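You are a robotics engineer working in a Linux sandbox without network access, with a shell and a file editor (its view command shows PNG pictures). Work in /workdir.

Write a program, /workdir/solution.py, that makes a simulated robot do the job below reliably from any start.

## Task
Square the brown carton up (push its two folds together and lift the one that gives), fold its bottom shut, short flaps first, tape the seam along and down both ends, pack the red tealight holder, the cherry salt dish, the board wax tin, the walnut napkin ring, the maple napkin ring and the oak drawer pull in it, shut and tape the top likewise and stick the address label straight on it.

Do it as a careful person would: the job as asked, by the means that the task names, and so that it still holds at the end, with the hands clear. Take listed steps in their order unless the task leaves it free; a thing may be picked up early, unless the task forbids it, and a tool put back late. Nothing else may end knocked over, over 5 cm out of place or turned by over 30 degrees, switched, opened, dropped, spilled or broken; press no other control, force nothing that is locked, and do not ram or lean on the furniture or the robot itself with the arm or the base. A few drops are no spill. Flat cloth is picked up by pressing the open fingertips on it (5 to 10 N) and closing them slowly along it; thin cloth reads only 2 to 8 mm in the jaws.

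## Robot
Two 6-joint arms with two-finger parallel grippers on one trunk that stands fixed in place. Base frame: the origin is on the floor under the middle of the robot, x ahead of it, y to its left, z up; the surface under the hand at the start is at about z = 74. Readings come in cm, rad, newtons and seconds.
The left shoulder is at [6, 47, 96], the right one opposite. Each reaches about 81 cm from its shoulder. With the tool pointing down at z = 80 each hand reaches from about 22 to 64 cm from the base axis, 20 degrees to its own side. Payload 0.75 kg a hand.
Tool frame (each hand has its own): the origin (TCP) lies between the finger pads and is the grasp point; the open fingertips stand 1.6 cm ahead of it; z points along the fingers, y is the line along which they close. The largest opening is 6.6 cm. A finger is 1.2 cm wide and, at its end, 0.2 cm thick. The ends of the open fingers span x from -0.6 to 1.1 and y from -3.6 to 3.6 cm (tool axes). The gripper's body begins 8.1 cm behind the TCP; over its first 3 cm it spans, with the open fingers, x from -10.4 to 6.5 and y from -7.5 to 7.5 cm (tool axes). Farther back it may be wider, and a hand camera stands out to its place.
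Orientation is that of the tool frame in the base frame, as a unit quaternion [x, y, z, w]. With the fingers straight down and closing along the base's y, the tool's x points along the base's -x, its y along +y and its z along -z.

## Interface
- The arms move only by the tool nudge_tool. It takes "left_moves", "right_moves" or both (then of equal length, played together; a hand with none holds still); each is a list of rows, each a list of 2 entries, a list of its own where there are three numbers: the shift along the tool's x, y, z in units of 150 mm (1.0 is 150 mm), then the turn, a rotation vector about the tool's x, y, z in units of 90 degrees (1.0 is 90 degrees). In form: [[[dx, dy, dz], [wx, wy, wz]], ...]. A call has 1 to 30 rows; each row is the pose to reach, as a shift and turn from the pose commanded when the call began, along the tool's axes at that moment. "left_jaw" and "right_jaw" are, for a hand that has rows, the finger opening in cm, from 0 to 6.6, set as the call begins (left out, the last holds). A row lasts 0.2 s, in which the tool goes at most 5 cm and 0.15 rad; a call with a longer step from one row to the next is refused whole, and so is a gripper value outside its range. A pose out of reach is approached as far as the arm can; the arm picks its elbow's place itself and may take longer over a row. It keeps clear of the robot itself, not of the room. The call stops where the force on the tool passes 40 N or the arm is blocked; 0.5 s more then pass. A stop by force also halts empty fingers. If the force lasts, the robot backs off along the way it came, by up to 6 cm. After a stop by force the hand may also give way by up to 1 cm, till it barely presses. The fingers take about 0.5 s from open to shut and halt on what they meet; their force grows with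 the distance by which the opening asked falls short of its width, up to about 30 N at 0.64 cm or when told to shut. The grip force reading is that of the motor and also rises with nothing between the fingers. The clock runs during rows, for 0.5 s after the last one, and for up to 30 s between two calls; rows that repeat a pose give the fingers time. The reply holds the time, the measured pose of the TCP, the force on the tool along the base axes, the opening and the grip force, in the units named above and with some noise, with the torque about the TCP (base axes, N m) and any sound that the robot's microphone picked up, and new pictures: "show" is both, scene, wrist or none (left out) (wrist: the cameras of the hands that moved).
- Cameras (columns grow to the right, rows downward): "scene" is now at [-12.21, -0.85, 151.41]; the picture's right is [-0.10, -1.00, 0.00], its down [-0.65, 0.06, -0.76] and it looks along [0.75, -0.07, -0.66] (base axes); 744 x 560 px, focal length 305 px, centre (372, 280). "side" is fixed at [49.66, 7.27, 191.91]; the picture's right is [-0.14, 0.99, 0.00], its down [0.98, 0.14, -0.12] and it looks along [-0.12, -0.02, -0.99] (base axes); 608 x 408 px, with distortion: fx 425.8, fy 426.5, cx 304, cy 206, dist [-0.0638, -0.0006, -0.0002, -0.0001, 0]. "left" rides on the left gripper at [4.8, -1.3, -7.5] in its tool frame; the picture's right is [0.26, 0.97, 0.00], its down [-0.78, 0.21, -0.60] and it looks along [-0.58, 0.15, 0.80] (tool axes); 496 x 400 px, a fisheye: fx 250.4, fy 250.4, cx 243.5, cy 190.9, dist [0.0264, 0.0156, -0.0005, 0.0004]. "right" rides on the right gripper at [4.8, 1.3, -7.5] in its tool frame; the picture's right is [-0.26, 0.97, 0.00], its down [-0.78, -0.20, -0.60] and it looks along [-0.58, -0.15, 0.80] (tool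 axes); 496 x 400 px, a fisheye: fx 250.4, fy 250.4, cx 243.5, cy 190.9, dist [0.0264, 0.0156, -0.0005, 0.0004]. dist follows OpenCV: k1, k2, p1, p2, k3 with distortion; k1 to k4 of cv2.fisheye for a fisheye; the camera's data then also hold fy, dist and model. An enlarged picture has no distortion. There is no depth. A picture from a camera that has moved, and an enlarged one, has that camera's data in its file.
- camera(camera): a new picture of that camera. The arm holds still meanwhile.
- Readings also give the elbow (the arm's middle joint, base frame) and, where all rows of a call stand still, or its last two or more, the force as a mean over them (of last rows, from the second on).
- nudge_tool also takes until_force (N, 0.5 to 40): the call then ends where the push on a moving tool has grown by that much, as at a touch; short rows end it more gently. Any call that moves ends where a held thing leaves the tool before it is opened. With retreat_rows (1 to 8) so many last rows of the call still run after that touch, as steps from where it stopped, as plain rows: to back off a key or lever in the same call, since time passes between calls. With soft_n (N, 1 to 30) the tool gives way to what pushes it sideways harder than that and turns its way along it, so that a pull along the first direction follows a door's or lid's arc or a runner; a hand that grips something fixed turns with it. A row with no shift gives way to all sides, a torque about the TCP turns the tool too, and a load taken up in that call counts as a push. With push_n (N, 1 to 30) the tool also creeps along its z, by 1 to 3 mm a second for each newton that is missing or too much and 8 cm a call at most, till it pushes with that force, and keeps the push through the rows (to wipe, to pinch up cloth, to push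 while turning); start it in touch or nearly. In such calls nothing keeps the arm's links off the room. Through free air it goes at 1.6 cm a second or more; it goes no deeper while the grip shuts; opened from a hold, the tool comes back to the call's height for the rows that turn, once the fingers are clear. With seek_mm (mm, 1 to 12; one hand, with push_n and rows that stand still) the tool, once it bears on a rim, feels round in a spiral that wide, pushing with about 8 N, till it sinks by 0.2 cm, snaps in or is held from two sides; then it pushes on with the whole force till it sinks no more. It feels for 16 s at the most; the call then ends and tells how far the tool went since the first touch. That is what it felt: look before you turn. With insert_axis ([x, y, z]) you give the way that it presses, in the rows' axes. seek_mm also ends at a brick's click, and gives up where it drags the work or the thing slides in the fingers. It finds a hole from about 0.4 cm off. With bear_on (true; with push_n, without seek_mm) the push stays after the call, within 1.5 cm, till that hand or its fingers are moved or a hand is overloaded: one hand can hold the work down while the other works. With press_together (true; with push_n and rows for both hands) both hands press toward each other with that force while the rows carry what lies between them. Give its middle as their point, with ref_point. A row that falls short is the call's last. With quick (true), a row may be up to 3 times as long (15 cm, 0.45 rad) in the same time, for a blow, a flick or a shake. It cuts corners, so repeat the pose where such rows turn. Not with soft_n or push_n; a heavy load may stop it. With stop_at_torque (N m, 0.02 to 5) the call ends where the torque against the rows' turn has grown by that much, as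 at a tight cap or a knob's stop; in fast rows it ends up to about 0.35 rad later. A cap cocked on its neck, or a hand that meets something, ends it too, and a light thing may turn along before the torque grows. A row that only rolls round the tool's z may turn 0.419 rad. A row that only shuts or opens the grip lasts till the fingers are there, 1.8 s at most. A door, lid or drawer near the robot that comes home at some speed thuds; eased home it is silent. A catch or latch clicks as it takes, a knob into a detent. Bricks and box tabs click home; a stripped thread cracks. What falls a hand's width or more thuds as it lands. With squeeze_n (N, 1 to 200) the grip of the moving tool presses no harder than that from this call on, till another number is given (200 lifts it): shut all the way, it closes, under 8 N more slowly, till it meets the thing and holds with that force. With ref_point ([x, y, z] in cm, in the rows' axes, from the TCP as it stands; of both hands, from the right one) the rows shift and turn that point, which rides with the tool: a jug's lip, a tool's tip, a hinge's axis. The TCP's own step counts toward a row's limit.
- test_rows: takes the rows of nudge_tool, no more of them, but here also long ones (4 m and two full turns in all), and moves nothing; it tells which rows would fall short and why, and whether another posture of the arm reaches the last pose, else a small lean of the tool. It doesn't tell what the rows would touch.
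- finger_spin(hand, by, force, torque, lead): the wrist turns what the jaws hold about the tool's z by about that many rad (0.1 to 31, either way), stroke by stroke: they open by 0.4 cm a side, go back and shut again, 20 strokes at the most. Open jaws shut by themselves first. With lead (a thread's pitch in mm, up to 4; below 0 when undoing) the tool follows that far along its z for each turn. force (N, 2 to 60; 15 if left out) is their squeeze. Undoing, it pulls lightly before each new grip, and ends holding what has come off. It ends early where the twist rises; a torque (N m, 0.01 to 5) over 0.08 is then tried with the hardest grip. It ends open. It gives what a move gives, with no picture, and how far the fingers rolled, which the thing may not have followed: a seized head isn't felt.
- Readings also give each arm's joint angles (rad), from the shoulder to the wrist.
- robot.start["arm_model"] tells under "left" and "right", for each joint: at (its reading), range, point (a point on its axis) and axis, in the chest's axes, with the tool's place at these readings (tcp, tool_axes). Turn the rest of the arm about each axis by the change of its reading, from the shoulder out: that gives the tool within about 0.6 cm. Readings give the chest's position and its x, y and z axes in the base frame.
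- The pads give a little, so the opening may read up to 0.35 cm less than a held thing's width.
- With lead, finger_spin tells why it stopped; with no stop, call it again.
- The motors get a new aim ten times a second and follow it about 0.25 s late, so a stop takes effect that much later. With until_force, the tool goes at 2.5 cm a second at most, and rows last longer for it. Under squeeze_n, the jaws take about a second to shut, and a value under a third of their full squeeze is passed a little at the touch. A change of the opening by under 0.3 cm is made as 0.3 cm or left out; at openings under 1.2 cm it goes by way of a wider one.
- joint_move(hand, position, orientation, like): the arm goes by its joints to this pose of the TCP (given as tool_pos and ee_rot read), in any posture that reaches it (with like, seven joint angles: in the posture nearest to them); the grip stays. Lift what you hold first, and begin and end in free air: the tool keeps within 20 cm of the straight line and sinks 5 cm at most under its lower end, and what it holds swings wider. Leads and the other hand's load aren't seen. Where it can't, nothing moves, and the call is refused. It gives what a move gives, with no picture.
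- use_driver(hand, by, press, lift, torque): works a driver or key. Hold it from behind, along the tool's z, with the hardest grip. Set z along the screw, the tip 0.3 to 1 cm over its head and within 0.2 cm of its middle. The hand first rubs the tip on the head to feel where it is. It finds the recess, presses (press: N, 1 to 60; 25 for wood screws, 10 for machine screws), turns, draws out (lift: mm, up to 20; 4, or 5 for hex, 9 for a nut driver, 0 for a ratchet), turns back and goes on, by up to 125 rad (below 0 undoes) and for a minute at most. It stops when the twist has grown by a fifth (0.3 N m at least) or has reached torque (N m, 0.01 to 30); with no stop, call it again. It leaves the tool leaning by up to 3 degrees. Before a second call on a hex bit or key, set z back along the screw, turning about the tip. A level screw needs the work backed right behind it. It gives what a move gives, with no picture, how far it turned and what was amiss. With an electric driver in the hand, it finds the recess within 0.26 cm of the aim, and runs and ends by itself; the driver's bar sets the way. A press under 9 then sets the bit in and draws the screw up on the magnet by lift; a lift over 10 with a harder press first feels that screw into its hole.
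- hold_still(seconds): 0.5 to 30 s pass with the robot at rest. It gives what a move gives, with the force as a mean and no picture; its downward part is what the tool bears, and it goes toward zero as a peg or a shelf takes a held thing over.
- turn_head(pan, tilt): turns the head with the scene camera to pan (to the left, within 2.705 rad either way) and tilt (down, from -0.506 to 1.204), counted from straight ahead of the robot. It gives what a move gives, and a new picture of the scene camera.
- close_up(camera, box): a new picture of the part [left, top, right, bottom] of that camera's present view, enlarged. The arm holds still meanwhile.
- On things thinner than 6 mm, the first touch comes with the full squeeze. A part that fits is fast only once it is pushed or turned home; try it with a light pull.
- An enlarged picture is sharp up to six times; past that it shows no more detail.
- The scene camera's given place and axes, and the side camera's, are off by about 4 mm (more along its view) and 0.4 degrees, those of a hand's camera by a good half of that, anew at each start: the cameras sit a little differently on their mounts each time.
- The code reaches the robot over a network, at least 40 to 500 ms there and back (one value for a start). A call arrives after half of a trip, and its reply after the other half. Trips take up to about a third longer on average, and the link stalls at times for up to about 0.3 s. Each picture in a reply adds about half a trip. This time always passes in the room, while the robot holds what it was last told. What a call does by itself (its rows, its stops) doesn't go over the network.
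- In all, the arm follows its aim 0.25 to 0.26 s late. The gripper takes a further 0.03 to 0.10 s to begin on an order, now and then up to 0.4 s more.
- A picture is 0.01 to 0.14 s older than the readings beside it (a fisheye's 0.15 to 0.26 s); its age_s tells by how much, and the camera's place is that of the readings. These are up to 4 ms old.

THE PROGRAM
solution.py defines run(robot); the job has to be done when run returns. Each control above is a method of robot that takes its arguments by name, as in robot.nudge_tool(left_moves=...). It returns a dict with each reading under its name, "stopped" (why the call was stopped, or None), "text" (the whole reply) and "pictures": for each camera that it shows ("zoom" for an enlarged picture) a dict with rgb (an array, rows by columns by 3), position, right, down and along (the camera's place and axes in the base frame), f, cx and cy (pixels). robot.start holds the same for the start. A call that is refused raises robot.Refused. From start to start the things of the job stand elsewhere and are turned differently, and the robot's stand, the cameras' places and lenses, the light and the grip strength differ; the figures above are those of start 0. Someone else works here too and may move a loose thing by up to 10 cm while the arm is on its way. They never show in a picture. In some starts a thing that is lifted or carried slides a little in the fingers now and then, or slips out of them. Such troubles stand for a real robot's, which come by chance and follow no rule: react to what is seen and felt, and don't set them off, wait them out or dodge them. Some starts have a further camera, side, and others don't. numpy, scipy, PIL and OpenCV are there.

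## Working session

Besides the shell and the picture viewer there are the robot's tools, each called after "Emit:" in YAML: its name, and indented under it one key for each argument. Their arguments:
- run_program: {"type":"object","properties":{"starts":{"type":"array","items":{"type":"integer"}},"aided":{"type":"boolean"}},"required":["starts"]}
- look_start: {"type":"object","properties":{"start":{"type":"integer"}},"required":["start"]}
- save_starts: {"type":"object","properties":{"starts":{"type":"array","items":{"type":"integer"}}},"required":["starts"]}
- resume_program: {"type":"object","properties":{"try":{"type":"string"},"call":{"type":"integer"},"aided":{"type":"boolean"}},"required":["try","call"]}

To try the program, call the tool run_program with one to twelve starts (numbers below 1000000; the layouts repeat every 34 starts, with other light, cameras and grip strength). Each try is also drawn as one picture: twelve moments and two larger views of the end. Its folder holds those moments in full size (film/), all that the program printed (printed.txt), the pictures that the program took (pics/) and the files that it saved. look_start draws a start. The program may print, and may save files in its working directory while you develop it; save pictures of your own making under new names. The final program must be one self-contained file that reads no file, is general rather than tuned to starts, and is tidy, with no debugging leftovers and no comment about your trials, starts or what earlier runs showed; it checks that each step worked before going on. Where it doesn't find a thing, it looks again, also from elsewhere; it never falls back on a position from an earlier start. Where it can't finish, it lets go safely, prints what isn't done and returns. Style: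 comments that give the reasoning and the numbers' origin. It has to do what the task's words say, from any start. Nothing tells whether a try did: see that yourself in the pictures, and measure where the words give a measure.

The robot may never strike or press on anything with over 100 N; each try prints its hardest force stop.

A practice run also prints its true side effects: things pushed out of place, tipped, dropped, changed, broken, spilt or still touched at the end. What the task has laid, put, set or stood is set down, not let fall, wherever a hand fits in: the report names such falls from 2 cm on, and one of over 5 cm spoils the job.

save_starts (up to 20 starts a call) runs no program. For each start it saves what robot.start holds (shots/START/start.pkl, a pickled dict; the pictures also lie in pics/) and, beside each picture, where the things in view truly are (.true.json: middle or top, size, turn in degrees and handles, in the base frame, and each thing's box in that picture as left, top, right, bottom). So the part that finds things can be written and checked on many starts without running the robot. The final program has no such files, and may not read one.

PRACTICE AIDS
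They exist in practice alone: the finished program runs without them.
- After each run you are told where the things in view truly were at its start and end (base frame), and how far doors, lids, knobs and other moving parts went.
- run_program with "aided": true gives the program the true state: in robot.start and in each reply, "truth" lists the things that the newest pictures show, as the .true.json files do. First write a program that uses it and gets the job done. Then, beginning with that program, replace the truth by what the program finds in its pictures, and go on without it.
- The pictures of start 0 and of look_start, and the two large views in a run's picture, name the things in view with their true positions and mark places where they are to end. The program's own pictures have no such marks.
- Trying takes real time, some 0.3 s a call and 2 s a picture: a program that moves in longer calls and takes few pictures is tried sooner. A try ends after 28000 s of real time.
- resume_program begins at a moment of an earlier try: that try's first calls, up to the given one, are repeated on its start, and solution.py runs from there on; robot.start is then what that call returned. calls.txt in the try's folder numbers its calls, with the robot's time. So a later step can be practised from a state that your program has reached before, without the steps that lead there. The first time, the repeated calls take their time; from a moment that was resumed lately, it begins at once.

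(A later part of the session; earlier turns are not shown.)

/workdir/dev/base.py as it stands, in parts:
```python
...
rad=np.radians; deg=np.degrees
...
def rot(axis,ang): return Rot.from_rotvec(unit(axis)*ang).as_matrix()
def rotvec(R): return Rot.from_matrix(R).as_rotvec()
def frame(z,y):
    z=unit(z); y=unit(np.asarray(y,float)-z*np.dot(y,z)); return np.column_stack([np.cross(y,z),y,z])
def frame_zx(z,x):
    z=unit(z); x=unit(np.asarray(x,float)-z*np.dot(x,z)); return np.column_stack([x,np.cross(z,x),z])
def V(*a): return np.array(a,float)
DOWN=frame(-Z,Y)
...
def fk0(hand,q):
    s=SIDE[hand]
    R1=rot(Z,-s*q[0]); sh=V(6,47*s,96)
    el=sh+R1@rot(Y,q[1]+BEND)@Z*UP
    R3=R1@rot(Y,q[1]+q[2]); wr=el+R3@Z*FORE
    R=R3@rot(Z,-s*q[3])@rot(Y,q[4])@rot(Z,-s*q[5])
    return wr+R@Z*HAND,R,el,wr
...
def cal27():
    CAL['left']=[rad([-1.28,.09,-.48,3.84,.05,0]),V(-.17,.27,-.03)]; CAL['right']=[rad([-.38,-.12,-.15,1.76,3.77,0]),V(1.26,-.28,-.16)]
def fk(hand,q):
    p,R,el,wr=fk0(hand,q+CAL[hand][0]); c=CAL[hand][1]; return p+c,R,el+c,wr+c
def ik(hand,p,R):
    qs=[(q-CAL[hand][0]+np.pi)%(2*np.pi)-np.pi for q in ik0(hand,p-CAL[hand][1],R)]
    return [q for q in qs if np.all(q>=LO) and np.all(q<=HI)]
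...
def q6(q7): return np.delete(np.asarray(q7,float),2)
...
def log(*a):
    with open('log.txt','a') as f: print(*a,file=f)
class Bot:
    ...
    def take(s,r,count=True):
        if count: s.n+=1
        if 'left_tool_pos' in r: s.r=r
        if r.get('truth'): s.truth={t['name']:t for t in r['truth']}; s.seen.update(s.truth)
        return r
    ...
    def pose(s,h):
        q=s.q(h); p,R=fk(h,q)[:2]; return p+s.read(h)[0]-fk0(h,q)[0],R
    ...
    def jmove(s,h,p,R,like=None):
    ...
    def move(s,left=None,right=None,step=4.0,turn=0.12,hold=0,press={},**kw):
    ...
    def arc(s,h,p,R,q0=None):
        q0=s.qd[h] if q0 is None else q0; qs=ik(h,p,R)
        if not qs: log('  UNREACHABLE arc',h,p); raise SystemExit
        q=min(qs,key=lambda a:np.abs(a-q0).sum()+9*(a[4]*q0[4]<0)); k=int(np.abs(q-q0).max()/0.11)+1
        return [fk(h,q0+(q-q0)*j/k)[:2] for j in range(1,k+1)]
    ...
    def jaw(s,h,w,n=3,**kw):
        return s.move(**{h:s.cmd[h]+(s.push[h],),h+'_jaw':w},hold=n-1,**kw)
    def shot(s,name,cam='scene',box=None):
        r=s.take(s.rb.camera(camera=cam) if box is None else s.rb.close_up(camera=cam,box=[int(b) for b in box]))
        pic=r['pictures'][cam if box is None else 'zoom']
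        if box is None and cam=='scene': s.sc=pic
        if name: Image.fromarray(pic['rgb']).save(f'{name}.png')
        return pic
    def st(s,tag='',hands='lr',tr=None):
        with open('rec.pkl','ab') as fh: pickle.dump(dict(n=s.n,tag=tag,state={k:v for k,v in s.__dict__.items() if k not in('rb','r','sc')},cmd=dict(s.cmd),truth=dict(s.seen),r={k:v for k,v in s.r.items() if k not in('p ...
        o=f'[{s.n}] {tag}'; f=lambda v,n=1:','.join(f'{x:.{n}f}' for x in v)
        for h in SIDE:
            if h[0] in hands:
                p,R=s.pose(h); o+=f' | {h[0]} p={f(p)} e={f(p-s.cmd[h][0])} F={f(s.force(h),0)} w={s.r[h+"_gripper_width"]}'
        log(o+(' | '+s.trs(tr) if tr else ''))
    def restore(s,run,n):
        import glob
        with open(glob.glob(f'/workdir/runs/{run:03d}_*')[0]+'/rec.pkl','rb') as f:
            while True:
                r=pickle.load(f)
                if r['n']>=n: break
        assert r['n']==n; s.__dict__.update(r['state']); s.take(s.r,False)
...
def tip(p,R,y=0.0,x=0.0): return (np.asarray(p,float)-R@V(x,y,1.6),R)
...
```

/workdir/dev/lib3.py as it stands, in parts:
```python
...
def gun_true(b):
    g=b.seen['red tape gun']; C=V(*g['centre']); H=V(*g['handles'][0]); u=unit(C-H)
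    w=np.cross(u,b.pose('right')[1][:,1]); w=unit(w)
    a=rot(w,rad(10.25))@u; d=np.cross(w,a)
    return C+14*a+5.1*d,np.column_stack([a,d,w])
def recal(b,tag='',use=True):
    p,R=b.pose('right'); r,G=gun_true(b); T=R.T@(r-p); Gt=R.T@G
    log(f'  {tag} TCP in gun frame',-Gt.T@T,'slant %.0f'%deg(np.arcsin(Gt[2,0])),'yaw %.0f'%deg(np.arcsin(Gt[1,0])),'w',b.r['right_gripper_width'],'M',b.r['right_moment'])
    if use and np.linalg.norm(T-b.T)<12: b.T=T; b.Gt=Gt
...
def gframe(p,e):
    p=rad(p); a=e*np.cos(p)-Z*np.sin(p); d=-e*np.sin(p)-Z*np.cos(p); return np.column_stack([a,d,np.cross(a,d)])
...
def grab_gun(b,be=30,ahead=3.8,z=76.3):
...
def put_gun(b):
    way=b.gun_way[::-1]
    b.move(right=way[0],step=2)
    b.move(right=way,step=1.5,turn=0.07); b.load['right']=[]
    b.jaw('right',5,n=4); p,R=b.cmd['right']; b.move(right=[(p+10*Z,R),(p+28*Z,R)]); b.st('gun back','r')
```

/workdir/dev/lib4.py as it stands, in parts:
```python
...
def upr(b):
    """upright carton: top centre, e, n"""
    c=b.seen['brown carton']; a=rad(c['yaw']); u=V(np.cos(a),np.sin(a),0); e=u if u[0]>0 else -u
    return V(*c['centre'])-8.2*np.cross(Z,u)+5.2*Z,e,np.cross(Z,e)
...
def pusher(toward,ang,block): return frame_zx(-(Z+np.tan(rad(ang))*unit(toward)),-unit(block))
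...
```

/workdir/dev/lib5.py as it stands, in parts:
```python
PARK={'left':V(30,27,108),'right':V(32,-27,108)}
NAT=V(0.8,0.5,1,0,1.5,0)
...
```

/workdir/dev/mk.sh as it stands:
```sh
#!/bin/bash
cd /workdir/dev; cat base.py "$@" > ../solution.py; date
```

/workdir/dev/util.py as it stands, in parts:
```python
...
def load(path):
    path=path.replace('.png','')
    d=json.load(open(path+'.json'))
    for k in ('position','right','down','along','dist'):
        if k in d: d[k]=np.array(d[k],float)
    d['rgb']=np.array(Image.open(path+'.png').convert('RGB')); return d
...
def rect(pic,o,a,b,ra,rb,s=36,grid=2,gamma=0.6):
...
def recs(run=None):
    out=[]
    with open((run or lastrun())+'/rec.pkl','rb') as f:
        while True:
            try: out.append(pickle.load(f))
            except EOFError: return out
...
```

View /workdir/runs/054_start27/film.png

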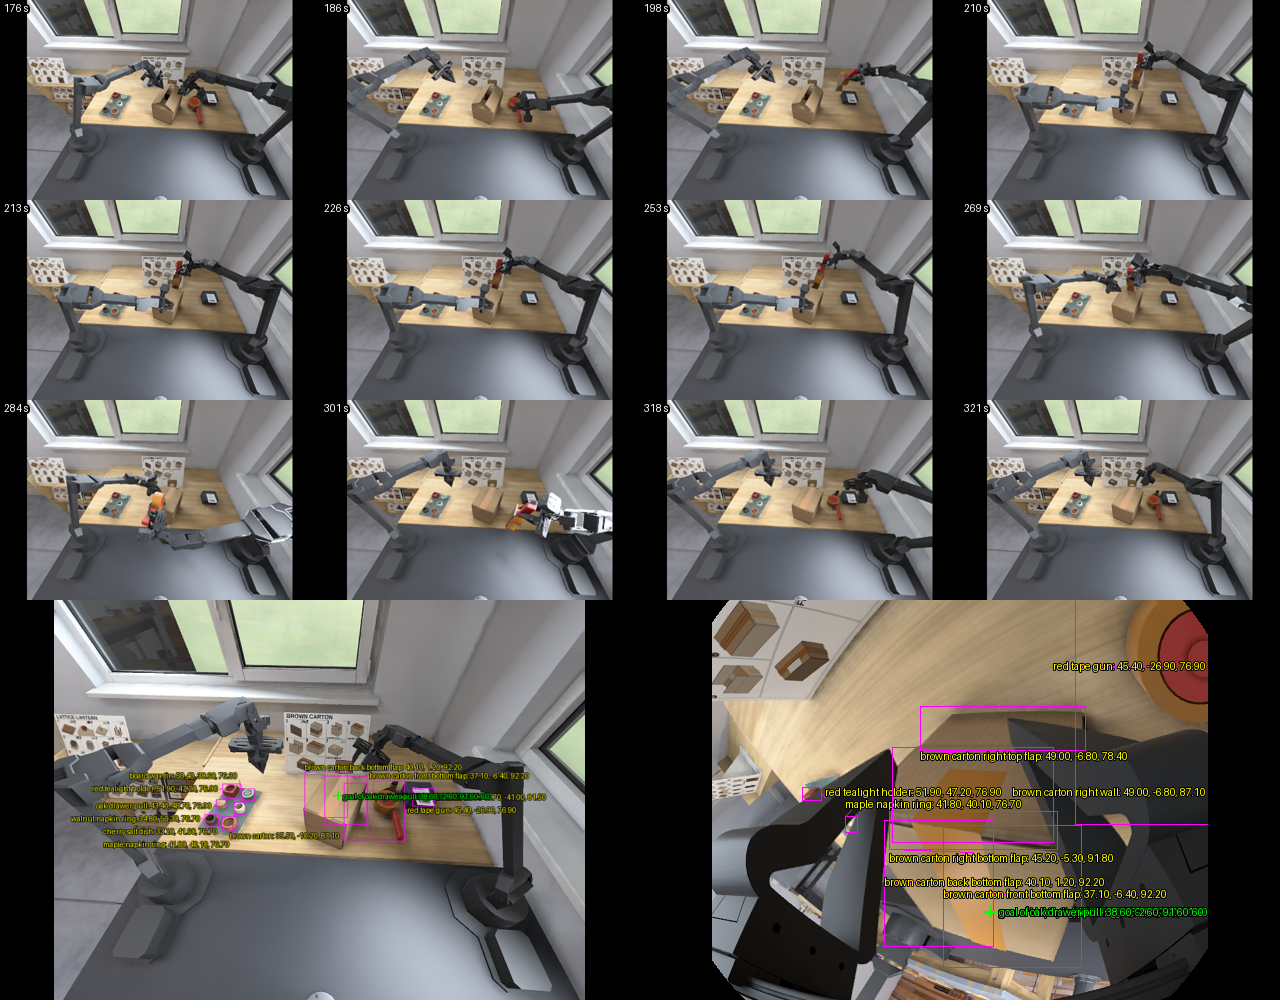

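```bash
cd /workdir/dev; cat > lib6.py <<'E'
def gun_at(b,r,pitch,e,F=np.zeros(3)):
    G=gframe(pitch,e); arm=G@b.Gt.T@b.T; give=rad(np.cross(arm,F)@G[:,2]/100/0.095)
    return (r-arm,rot(G[:,2],-give)@G@b.Gt.T,F)
def reach_ok(b,h,poses):
    p0,R0=b.nom[h]; rows=[]
    for t in poses:
        q=min(ik(h,*t[:2]),key=lambda a:np.abs(a-b.qd[h]).sum()); p,R=fk0(h,q)[:2]
        rows.append([(R0.T@(p-p0)/15).tolist(),(rotvec(R0.T@R)/(np.pi/2)).tolist()])
    return b.take(b.rb.test_rows(**{h+'_moves':rows}))['text']
def tape(b,pose,T,pn=35,N=8,D=2):
    c,e,n=pose(b); c0=c.copy()
    def state():
        r,G=gun_true(b); a=G[:,0]; c1,e1,n1=pose(b); r=r-c1
        return f'({r@e1:.1f},{r@n1:.1f},{r[2]:.1f}) p{deg(np.arctan2(-a[2],a@e)):.0f} w{b.r["right_gripper_width"]} yaw{deg(np.arcsin(G[:,2]@e)):.0f} lean{deg(np.arcsin(G[2,2])):.0f} e={b.pose("right")[0]-b.cmd["right"][0]} dc={c1-c0}'.replace('  ',' ')
    def go(*P,**kw):
        b.heard=[]; b.move(right=[gun_at(b,c+x*e+z*Z,p,e,fe*e+fz*Z) for x,z,p,fe,fz in P],**dict(dict(step=0.7,turn=0.05),**kw)); h=''.join(w[0] for w in b.heard)
        b.st(f'{P[-1]} {h} '+state(),''); return h
    b.quiet=True; b.push_at['right']=b.T
    RH=frame(-Z+0.15*e,n)
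    b.jmove('left',tip(c-4*e+14*Z+4*n,RH)[0],RH,like=NAT)
    b.move(left=tip(c-4*e+7*Z,RH),left_jaw=6.6)
    b.move(left=[tip(c-4*e+4.5*Z,RH),tip(c-4*e+0.5*Z,RH)+(6*Z,),tip(c-4*e,RH)+(15*Z,)],step=1); b.st('hold','l',tr=T)
    W=12.57
    b.move(right=[gun_at(b,c+17*e+3*Z,85,e)],step=2.5,turn=0.06)
    go((W+1.5,-5,92,0,0),step=2); go((W,-5.5,105,0,0))
    go((W,-5.5,105,N,0)); go((W,-3.5,105,N,-D)); go((W,-1.2,105,N,-D))
    go((W,-1,100,0,0),(W+1,0,95,0,0),(W,2.6,90,0,0),(10,2.6,88,0,0),step=1)
    go((10,1.3,88,0,N)); go((7.5,1.3,88,D,N))
    RS=pusher(n,38,n)
    b.move(left=[tip(c-4*e+1.5*Z,RH),tip(c-5*e+5*Z+2*n,RH),tip(c-4*e+6*Z+10*n,RH)],step=2); b.st('lifted','l',tr=T)
    b.move(left=b.arc('left',*tip(c+0*e+5*Z+9*n,RS)),left_jaw=0); b.move(left=[tip(c+1.5*Z+6.5*n,RS),tip(c+0.2*Z+6.5*n,RS)+(18*Z,)],step=1); b.st('hold2','l',tr=T)
    go((0,1.3,82,D,N)); go((-9.8,1.3,78,D,N)); go((-10,1.4,76,0,0),(-10.5,2.6,70,0,0))
    go((-14.5,2.3,pn,0,0),(-14,-1.3,pn,0,0),step=1.2,turn=0.08)
    go((-W,-1.3,pn,0,0)); go((-W,-1.3,pn,-N-1,0)); go((-W,-3.5,pn,-N-1,D)); go((-W,-5.5,pn,-N-1,D))
    go((-W,-5.5,pn,0,0),(-W-2,-5,pn+10,0,0)); go((-16,0,65,0,0),(-16,7,75,0,0),step=2,turn=0.08)
    b.move(right=[gun_at(b,c-15*e-22*n+8*Z,70,e)],step=2); recal(b,'after',False)
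    b.move(left=[(b.cmd['left'][0]+3*Z,None),(b.cmd['left'][0]+14*Z+6*n,None)])
E
cat > e23.py <<'E'
def run(robot):
    cal27(); b=Bot(robot); b.restore(61,220); b.heard=[]
    b.jmove('left',PARK['left'],DOWN,like=NAT); b.jmove('right',V(25,-40,115),DOWN,like=NAT); b.shot(None)
    grab_gun(b); b.jaw('right',0,n=1,squeeze_n=200); b.st('gun','r')
    c,e,n=upr(b)
    for pn in (25,35,45):
        log(pn,reach_ok(b,'right',[gun_at(b,c+x*e+z*Z,p,e,f*e) for x,z,p,f in [(0,10,80,0),(-14.5,10,pn,0),(-12.6,6.6,pn,-9),(-12.6,2.4,pn,-9),(-14.5,2.3,pn,0),(-12.6,-1.3,pn,-9),(-12.6,-5.5,pn,-9)]])[:400])
    tape(b,upr,'bT fT')
    b.shot('g1','scene',b.bx); put_gun(b); b.shot(None)
    R=frame_zx(-Z*0.9+n*0.4,e); b.jmove('right',c+19*e-6*n+14*Z,R)
    b.move(right=(c+17*e-3*n+3*Z,R)); b.shot('g4','right'); b.st('look')
E
./mk.sh lib2.py lib3.py lib4.py lib5.py lib6.py e23.py; python3 mock.py 61 220
```

```text
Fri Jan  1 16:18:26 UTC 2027
mock ok
```

Emit:
resume_program:
  try: "061_start27"
  call: 295
  aided: true

```text
start 27: the program ran to its end; ended at 775 s after 52 calls; force stops 0; side effects: none; picture: runs/062_start27/film.png
truly, at the start (base frame, cm): brown carton middle [37.0, 18.4, 74.2], turned -89.0 degrees; red tealight holder middle [51.9, 47.2, 76.9], turned -100.0 degrees; brown carton inside top [32.6, 18.3, 82.3], turned -89.0 degrees; cherry salt dish middle [33.2, 41.6, 76.7], turned -100.0 degrees; board wax tin middle [50.4, 38.6, 76.3], turned -100.0 degrees; walnut napkin ring middle [34.8, 50.3, 76.7], turned -100.0 degrees; maple napkin ring middle [41.8, 40.1, 76.7], turned -100.0 degrees; oak drawer pull middle [43.4, 48.7, 76.9], turned -100.0 degrees; address label middle [49.7, -41.0, 81.5], turned -90.0 degrees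; brown carton back bottom flap middle [28.3, 2.2, 75.1], turned to 0.0 degrees (shut 90.0, open 0.0); brown carton back wall middle [37.4, 2.4, 75.1], turned to 178.0 degrees (shut 90.0, open 0.0); brown carton back top flap middle [46.5, 2.6, 75.1], turned to 0.0 degrees (shut 90.0, open 0.0); brown carton front bottom flap middle [27.9, 18.2, 74.2], turned to 0.0 degrees (shut 90.0, open 0.0); brown carton left bottom flap middle [28.2, 21.2, 74.8], turned to 0.0 degrees (shut 90.0, open 0.0); brown carton left wall middle [37.0, 21.4, 74.8], turned to 2.0 degrees (shut 90.0, open 0.0); brown carton front top flap middle [46.2, 18.6, 74.2], turned to 0.0 degrees (shut 90.0, open 0.0)
truly, at the end (base frame, cm): brown carton middle [31.2, -7.3, 79.2], turned 149.0 degrees; red tealight holder middle [37.8, 3.1, 76.0], turned -123.0 degrees; cherry salt dish middle [32.2, 6.6, 76.2], turned -156.0 degrees; board wax tin middle [42.3, -0.4, 75.9], turned -140.0 degrees; maple napkin ring middle [39.0, -6.2, 76.2], turned -132.0 degrees; oak drawer pull middle [33.7, -3.3, 76.1], turned -150.0 degrees; address label middle [49.7, -41.0, 81.5], turned -90.0 degrees; brown carton left wall middle [45.0, -5.9, 79.2], turned to 90.0 degrees (shut 90.0, open 0.0); brown carton left top flap middle [41.5, -3.9, 83.9], turned to 90.0 degrees (shut 90.0, open 0.0); brown carton left bottom flap middle [41.5, -3.9, 74.5], turned to 89.7 degrees (shut 90.0, open 0.0); brown carton front top flap middle [33.3, -3.8, 84.3], turned to 90.2 degrees (shut 90.0, open 0.0); brown carton back top flap middle [37.5, 3.3, 84.3], turned to 90.3 degrees (shut 90.0, open 0.0); red tape gun middle [47.6, -27.0, 76.9], turned 4.0 degrees; brown carton front bottom flap middle [33.3, -3.8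, 74.2], turned to 90.0 degrees (shut 90.0, open 0.0); brown carton back wall middle [39.6, 6.8, 79.2], turned to 90.0 degrees (shut 90.0, open 0.0); brown carton back bottom flap middle [37.5, 3.3, 74.2], turned to 90.0 degrees (shut 90.0, open 0.0)
truly, parts that move: brown carton back bottom flap turns from 90 (shut) to 0 (open) degrees: 0 at the start, 0 to 90 on the way, 90 at the end; brown carton back wall turns from 90 (shut) to 0 (open) degrees: 178 at the start, 89.9 to 178 on the way, 90 at the end; brown carton back top flap turns from 90 (shut) to 0 (open) degrees: 0 at the start, -47.5 to 90.3 on the way, 90.3 at the end; brown carton front bottom flap turns from 90 (shut) to 0 (open) degrees: 0 at the start, 0 to 90 on the way, 90 at the end; brown carton left bottom flap turns from 90 (shut) to 0 (open) degrees: 0 at the start, 0 to 89.7 on the way, 89.7 at the end; brown carton left wall turns from 90 (shut) to 0 (open) degrees: 2 at the start, 2 to 90.1 on the way, 90 at the end; brown carton front top flap turns from 90 (shut) to 0 (open) degrees: 0 at the start, -46.7 to 90.3 on the way, 90.2 at the end; brown carton left top flap turns from 90 (shut) to 0 (open) degrees: 84.3 at the start, 84.2 to 90 on the way, 90 at the end
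```

```bash
cd /workdir; dev/L 330; rm -f /tmp/m.png; python3 dev/util.py 2 500 'g*.png'
```

```text
runs/062_start27
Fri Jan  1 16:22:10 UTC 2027
[228] gripped | r p=41.1,-29.1,76.2 e=-0.1,0.0,-0.1 F=-3,-2,3 w=2.18
  grip TCP in gun frame [-19.69  -3.38   0.67] slant 30 yaw -1 w 2.18 M [-0.16, -0.17, -0.1]
  up 2 TCP in gun frame [-19.81  -3.26   0.65] slant 32 yaw -2 w 2.17 M [0.0, 0.18, 0.02]
  up 5 TCP in gun frame [-19.89  -3.42   0.74] slant 33 yaw -2 w 2.17 M [-0.01, 0.24, -0.07]
  up 10 TCP in gun frame [-20.04  -3.41   0.74] slant 33 yaw -2 w 2.17 M [-0.13, 0.2, -0.06]
[232] gun | r p=55.8,-31.3,102.6 e=0.2,0.0,0.2 F=-5,1,-4 w=2.17
25 every row is in reach
35 every row is in reach
45 every row is in reach
[238] hold | l p=31.7,2.0,86.1 e=0.1,-0.0,0.2 F=-0,1,15 w=6.44 | C [31.1, -7.2, 79.2] yaw 149 tilt 90 bT=90 fT=90
[240] (14.07, -5, 92, 0, 0)  (14.0,-0.1,-5.2) p92 w2.17 yaw0 lean-0 e=[-0.1 -0.06 -0.23] dc=[0. 0. 0.]
[241] (12.57, -5.5, 105, 0, 0)  (12.6,0.1,-5.4) p105 w2.17 yaw0 lean0 e=[ 0.01 -0.03 -0.02] dc=[0. 0. 0.]
[242] (12.57, -5.5, 105, 8, 0) r (12.8,0.0,-5.4) p106 w2.55 yaw-1 lean1 e=[ 0.45 -0.27 0.17] dc=[0. 0. 0.]
[243] (12.57, -3.5, 105, 8, -2) sr (12.7,-0.4,-3.4) p106 w2.65 yaw-1 lean-0 e=[ 0.19 -0.22 0.25] dc=[0. 0. 0.]
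[244] (12.57, -1.2, 105, 8, -2)  (12.5,-0.3,-1.1) p106 w2.65 yaw-1 lean-0 e=[ 0.19 -0.21 0.18] dc=[0. 0. 0.]
[245] (10, 2.6, 88, 0, 0)  (10.3,1.1,1.7) p87 w2.17 yaw0 lean4 e=[ 0.02 -0.05 -0.33] dc=[0. 0. 0.]
[246] (10, 1.3, 88, 0, 8) sr (10.5,1.2,1.4) p87 w2.18 yaw1 lean3 e=[0.26 0.  0.65] dc=[0. 0. 0.]
[247] (7.5, 1.3, 88, 2, 8) r (5.9,0.6,1.4) p92 w2.17 yaw1 lean2 e=[-0.19 0.03 0.36] dc=[0. 0. 0.]
[248] lifted | l p=36.9,10.7,92.1 e=0.0,0.1,0.1 F=4,-5,-0 w=6.57 | C [31.1, -7.2, 79.2] yaw 149 tilt 90 bT=90 fT=90
[250] hold2 | l p=39.0,6.6,85.8 e=-0.2,0.3,-0.0 F=-5,6,19 w=0.0 | C [31.1, -7.2, 79.2] yaw 149 tilt 90 bT=90 fT=90
[251] (0, 1.3, 82, 2, 8) rrr (-2.7,0.8,1.5) p88 w2.17 yaw1 lean3 e=[-0.35 0.05 0.39] dc=[0. 0. 0.]
[252] (-9.8, 1.3, 78, 2, 8) rr (-12.7,-0.3,-0.3) p85 w2.17 yaw0 lean0 e=[-0.6  0.12 -1.2 ] dc=[0. 0. 0.]
[253] (-10.5, 2.6, 70, 0, 0)  (-10.2,0.7,2.1) p70 w2.17 yaw-1 lean2 e=[ 0.09 0.08 -0.05] dc=[0. 0. 0.]
[254] (-14, -1.3, 35, 0, 0)  (-13.6,1.1,-1.4) p35 w2.17 yaw-1 lean3 e=[0.01 0.12 0.1 ] dc=[0. 0. 0.]
[255] (-12.57, -1.3, 35, 0, 0)  (-12.7,0.8,-1.4) p36 w2.17 yaw-1 lean2 e=[-0.31 0.18 0.22] dc=[0. 0. 0.]
[256] (-12.57, -1.3, 35, -9, 0) r (-12.9,-0.7,-1.6) p37 w2.58 yaw4 lean1 e=[-0.1  0.15 0.36] dc=[ 0.1 -0.2 0. ]
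[257] (-12.57, -3.5, 35, -9, 2) rsr (-13.0,-1.8,-5.4) p39 w2.58 yaw5 lean-2 e=[ 0.51 -0.33 -0.65] dc=[ 0.1 -0.2 0. ]
[258] (-12.57, -5.5, 35, -9, 2) r (-13.0,-1.0,-7.0) p39 w2.58 yaw4 lean-1 e=[ 0.49 -0.05 -0.23] dc=[ 0.1 -0.2 0. ]
[259] (-14.57, -5, 45, 0, 0)  (-17.0,0.7,-7.4) p54 w2.35 yaw-1 lean2 e=[-0.07 -0.13 -0.22] dc=[ 0.1 -0.2 0. ]
[260] (-16, 7, 75, 0, 0) s (-18.2,1.5,6.2) p82 w2.31 yaw-1 lean5 e=[ 0.12 -0.04 0.01] dc=[ 0.1 -0.2 0. ]
  after TCP in gun frame [-20.85  -3.33   1.  ] slant 38 yaw 4 w 2.28 M [0.05, 0.23, 0.09]
[268] gun back | r p=40.9,-28.9,104.3 e=-0.1,0.1,0.1 F=0,0,-3 w=4.98
[272] look | l p=42.4,11.6,100.6 e=0.1,0.2,0.7 F=1,-1,-1 w=0.0 | r p=48.2,-11.4,87.5 e=-0.1,0.1,0.1 F=1,0,1 w=4.98
2
```

View /tmp/m.png

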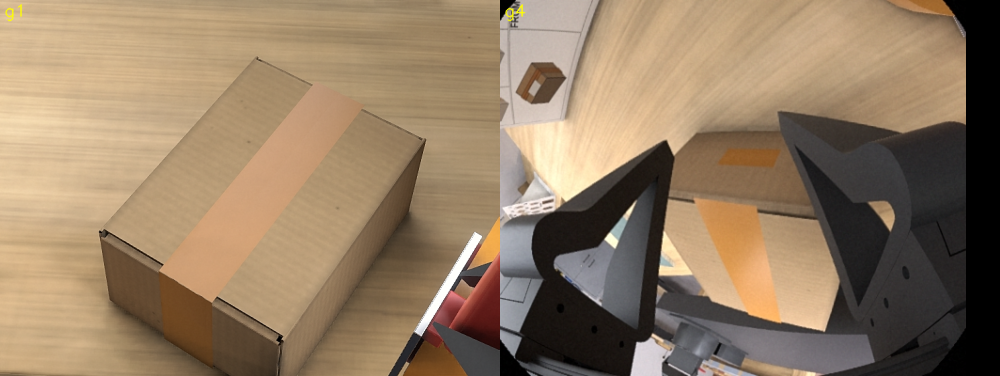

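```bash
cd /workdir
ls runs/062_start27/pics | tail -4; python3 - <<'E'
import sys; sys.path.insert(0,'dev')
from util import *
for r in recs('runs/062_start27'):
    if 241<r['n']<261: print(r['n'],r['state']['heard'],r['r']['time'],end=' | ')
f=sorted(glob.glob('runs/062_start27/pics/*right.png'))[-1]; pic=load(f)
r=recs('runs/062_start27')[-1]; cal27(); q=q6(r['r']['right_joint angles']); p0,R0=fk0('right',q)[:2]; p,R=fk('right',q)[:2]; M=R@R0.T
pic['position']=p+M@(pic['position']-p0)
for k in('right','down','along'): pic[k]=M@pic[k]
e=V(np.cos(rad(-31)),np.sin(rad(-31)),0); n=np.cross(Z,e); c=V(35.4,-.25,84.4)
a=rect(pic,c+11.35*e,n,-Z,(-10,10),(-2,12),s=28,grid=0)
b=rect(pic,c+11.35*e,n,-Z,(-10,10),(-2,12),s=28,grid=2)
Image.fromarray(np.hstack([a,b])).save('/tmp/m.png')
E
```

```text
409_scene.json
409_scene.png
412_right.json
412_right.png
242 ['rip'] 702.0 | 243 ['snap', 'rip'] 703.5 | 244 [] 705.1 | 245 [] 709.8 | 246 ['snap', 'rip'] 711.1 | 247 ['rip'] 712.7 | 248 ['rip'] 715.4 | 250 ['rip'] 722.9 | 251 ['rip', 'rip', 'rip'] 726.4 | 252 ['rip', 'rip'] 730.5 | 253 [] 732.6 | 254 [] 737.1 | 255 [] 738.4 | 256 ['rip'] 740.1 | 257 ['rip', 'snap', 'rip'] 741.7 | 258 ['rip'] 743.0 | 259 [] 745.5 | 260 ['snap'] 748.3 | 
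```

View /tmp/m.png

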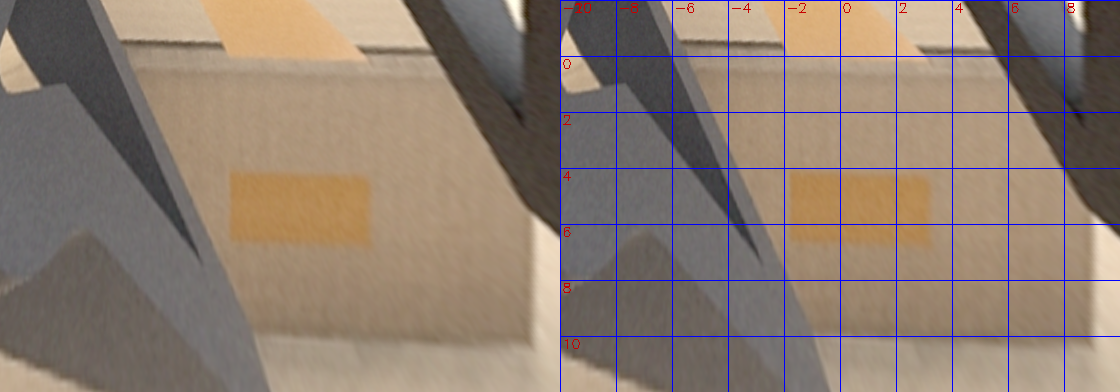

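```bash
cd /workdir; ls dev; ls runs | tail -20
```

```text
L
base.py
e1.py
e10.py
e11.py
e12.py
e13.py
e14.py
e15.py
e16.py
e17.py
e18.py
e19.py
e2.py
e20.py
e21.py
e22.py
e23.py
e3.py
e4.py
e5.py
e6.py
e7.py
e8.py
e9.py
fit.py
fitcal.py
fitcal2.py
fitfr.py
layouts.py
lib2.py
lib3.py
lib4.py
lib5.py
lib6.py
mk.sh
mock.py
plotlay.py
util.py
045_start27
046_start27
047_start110
047_start27
047_start3
048_start27
049_start27
050_start27
051_start27
052_start27
053_start27
054_start27
055_start27
056_start27
057_start27
058_start27
059_start27
060_start27
061_start27
062_start27
```

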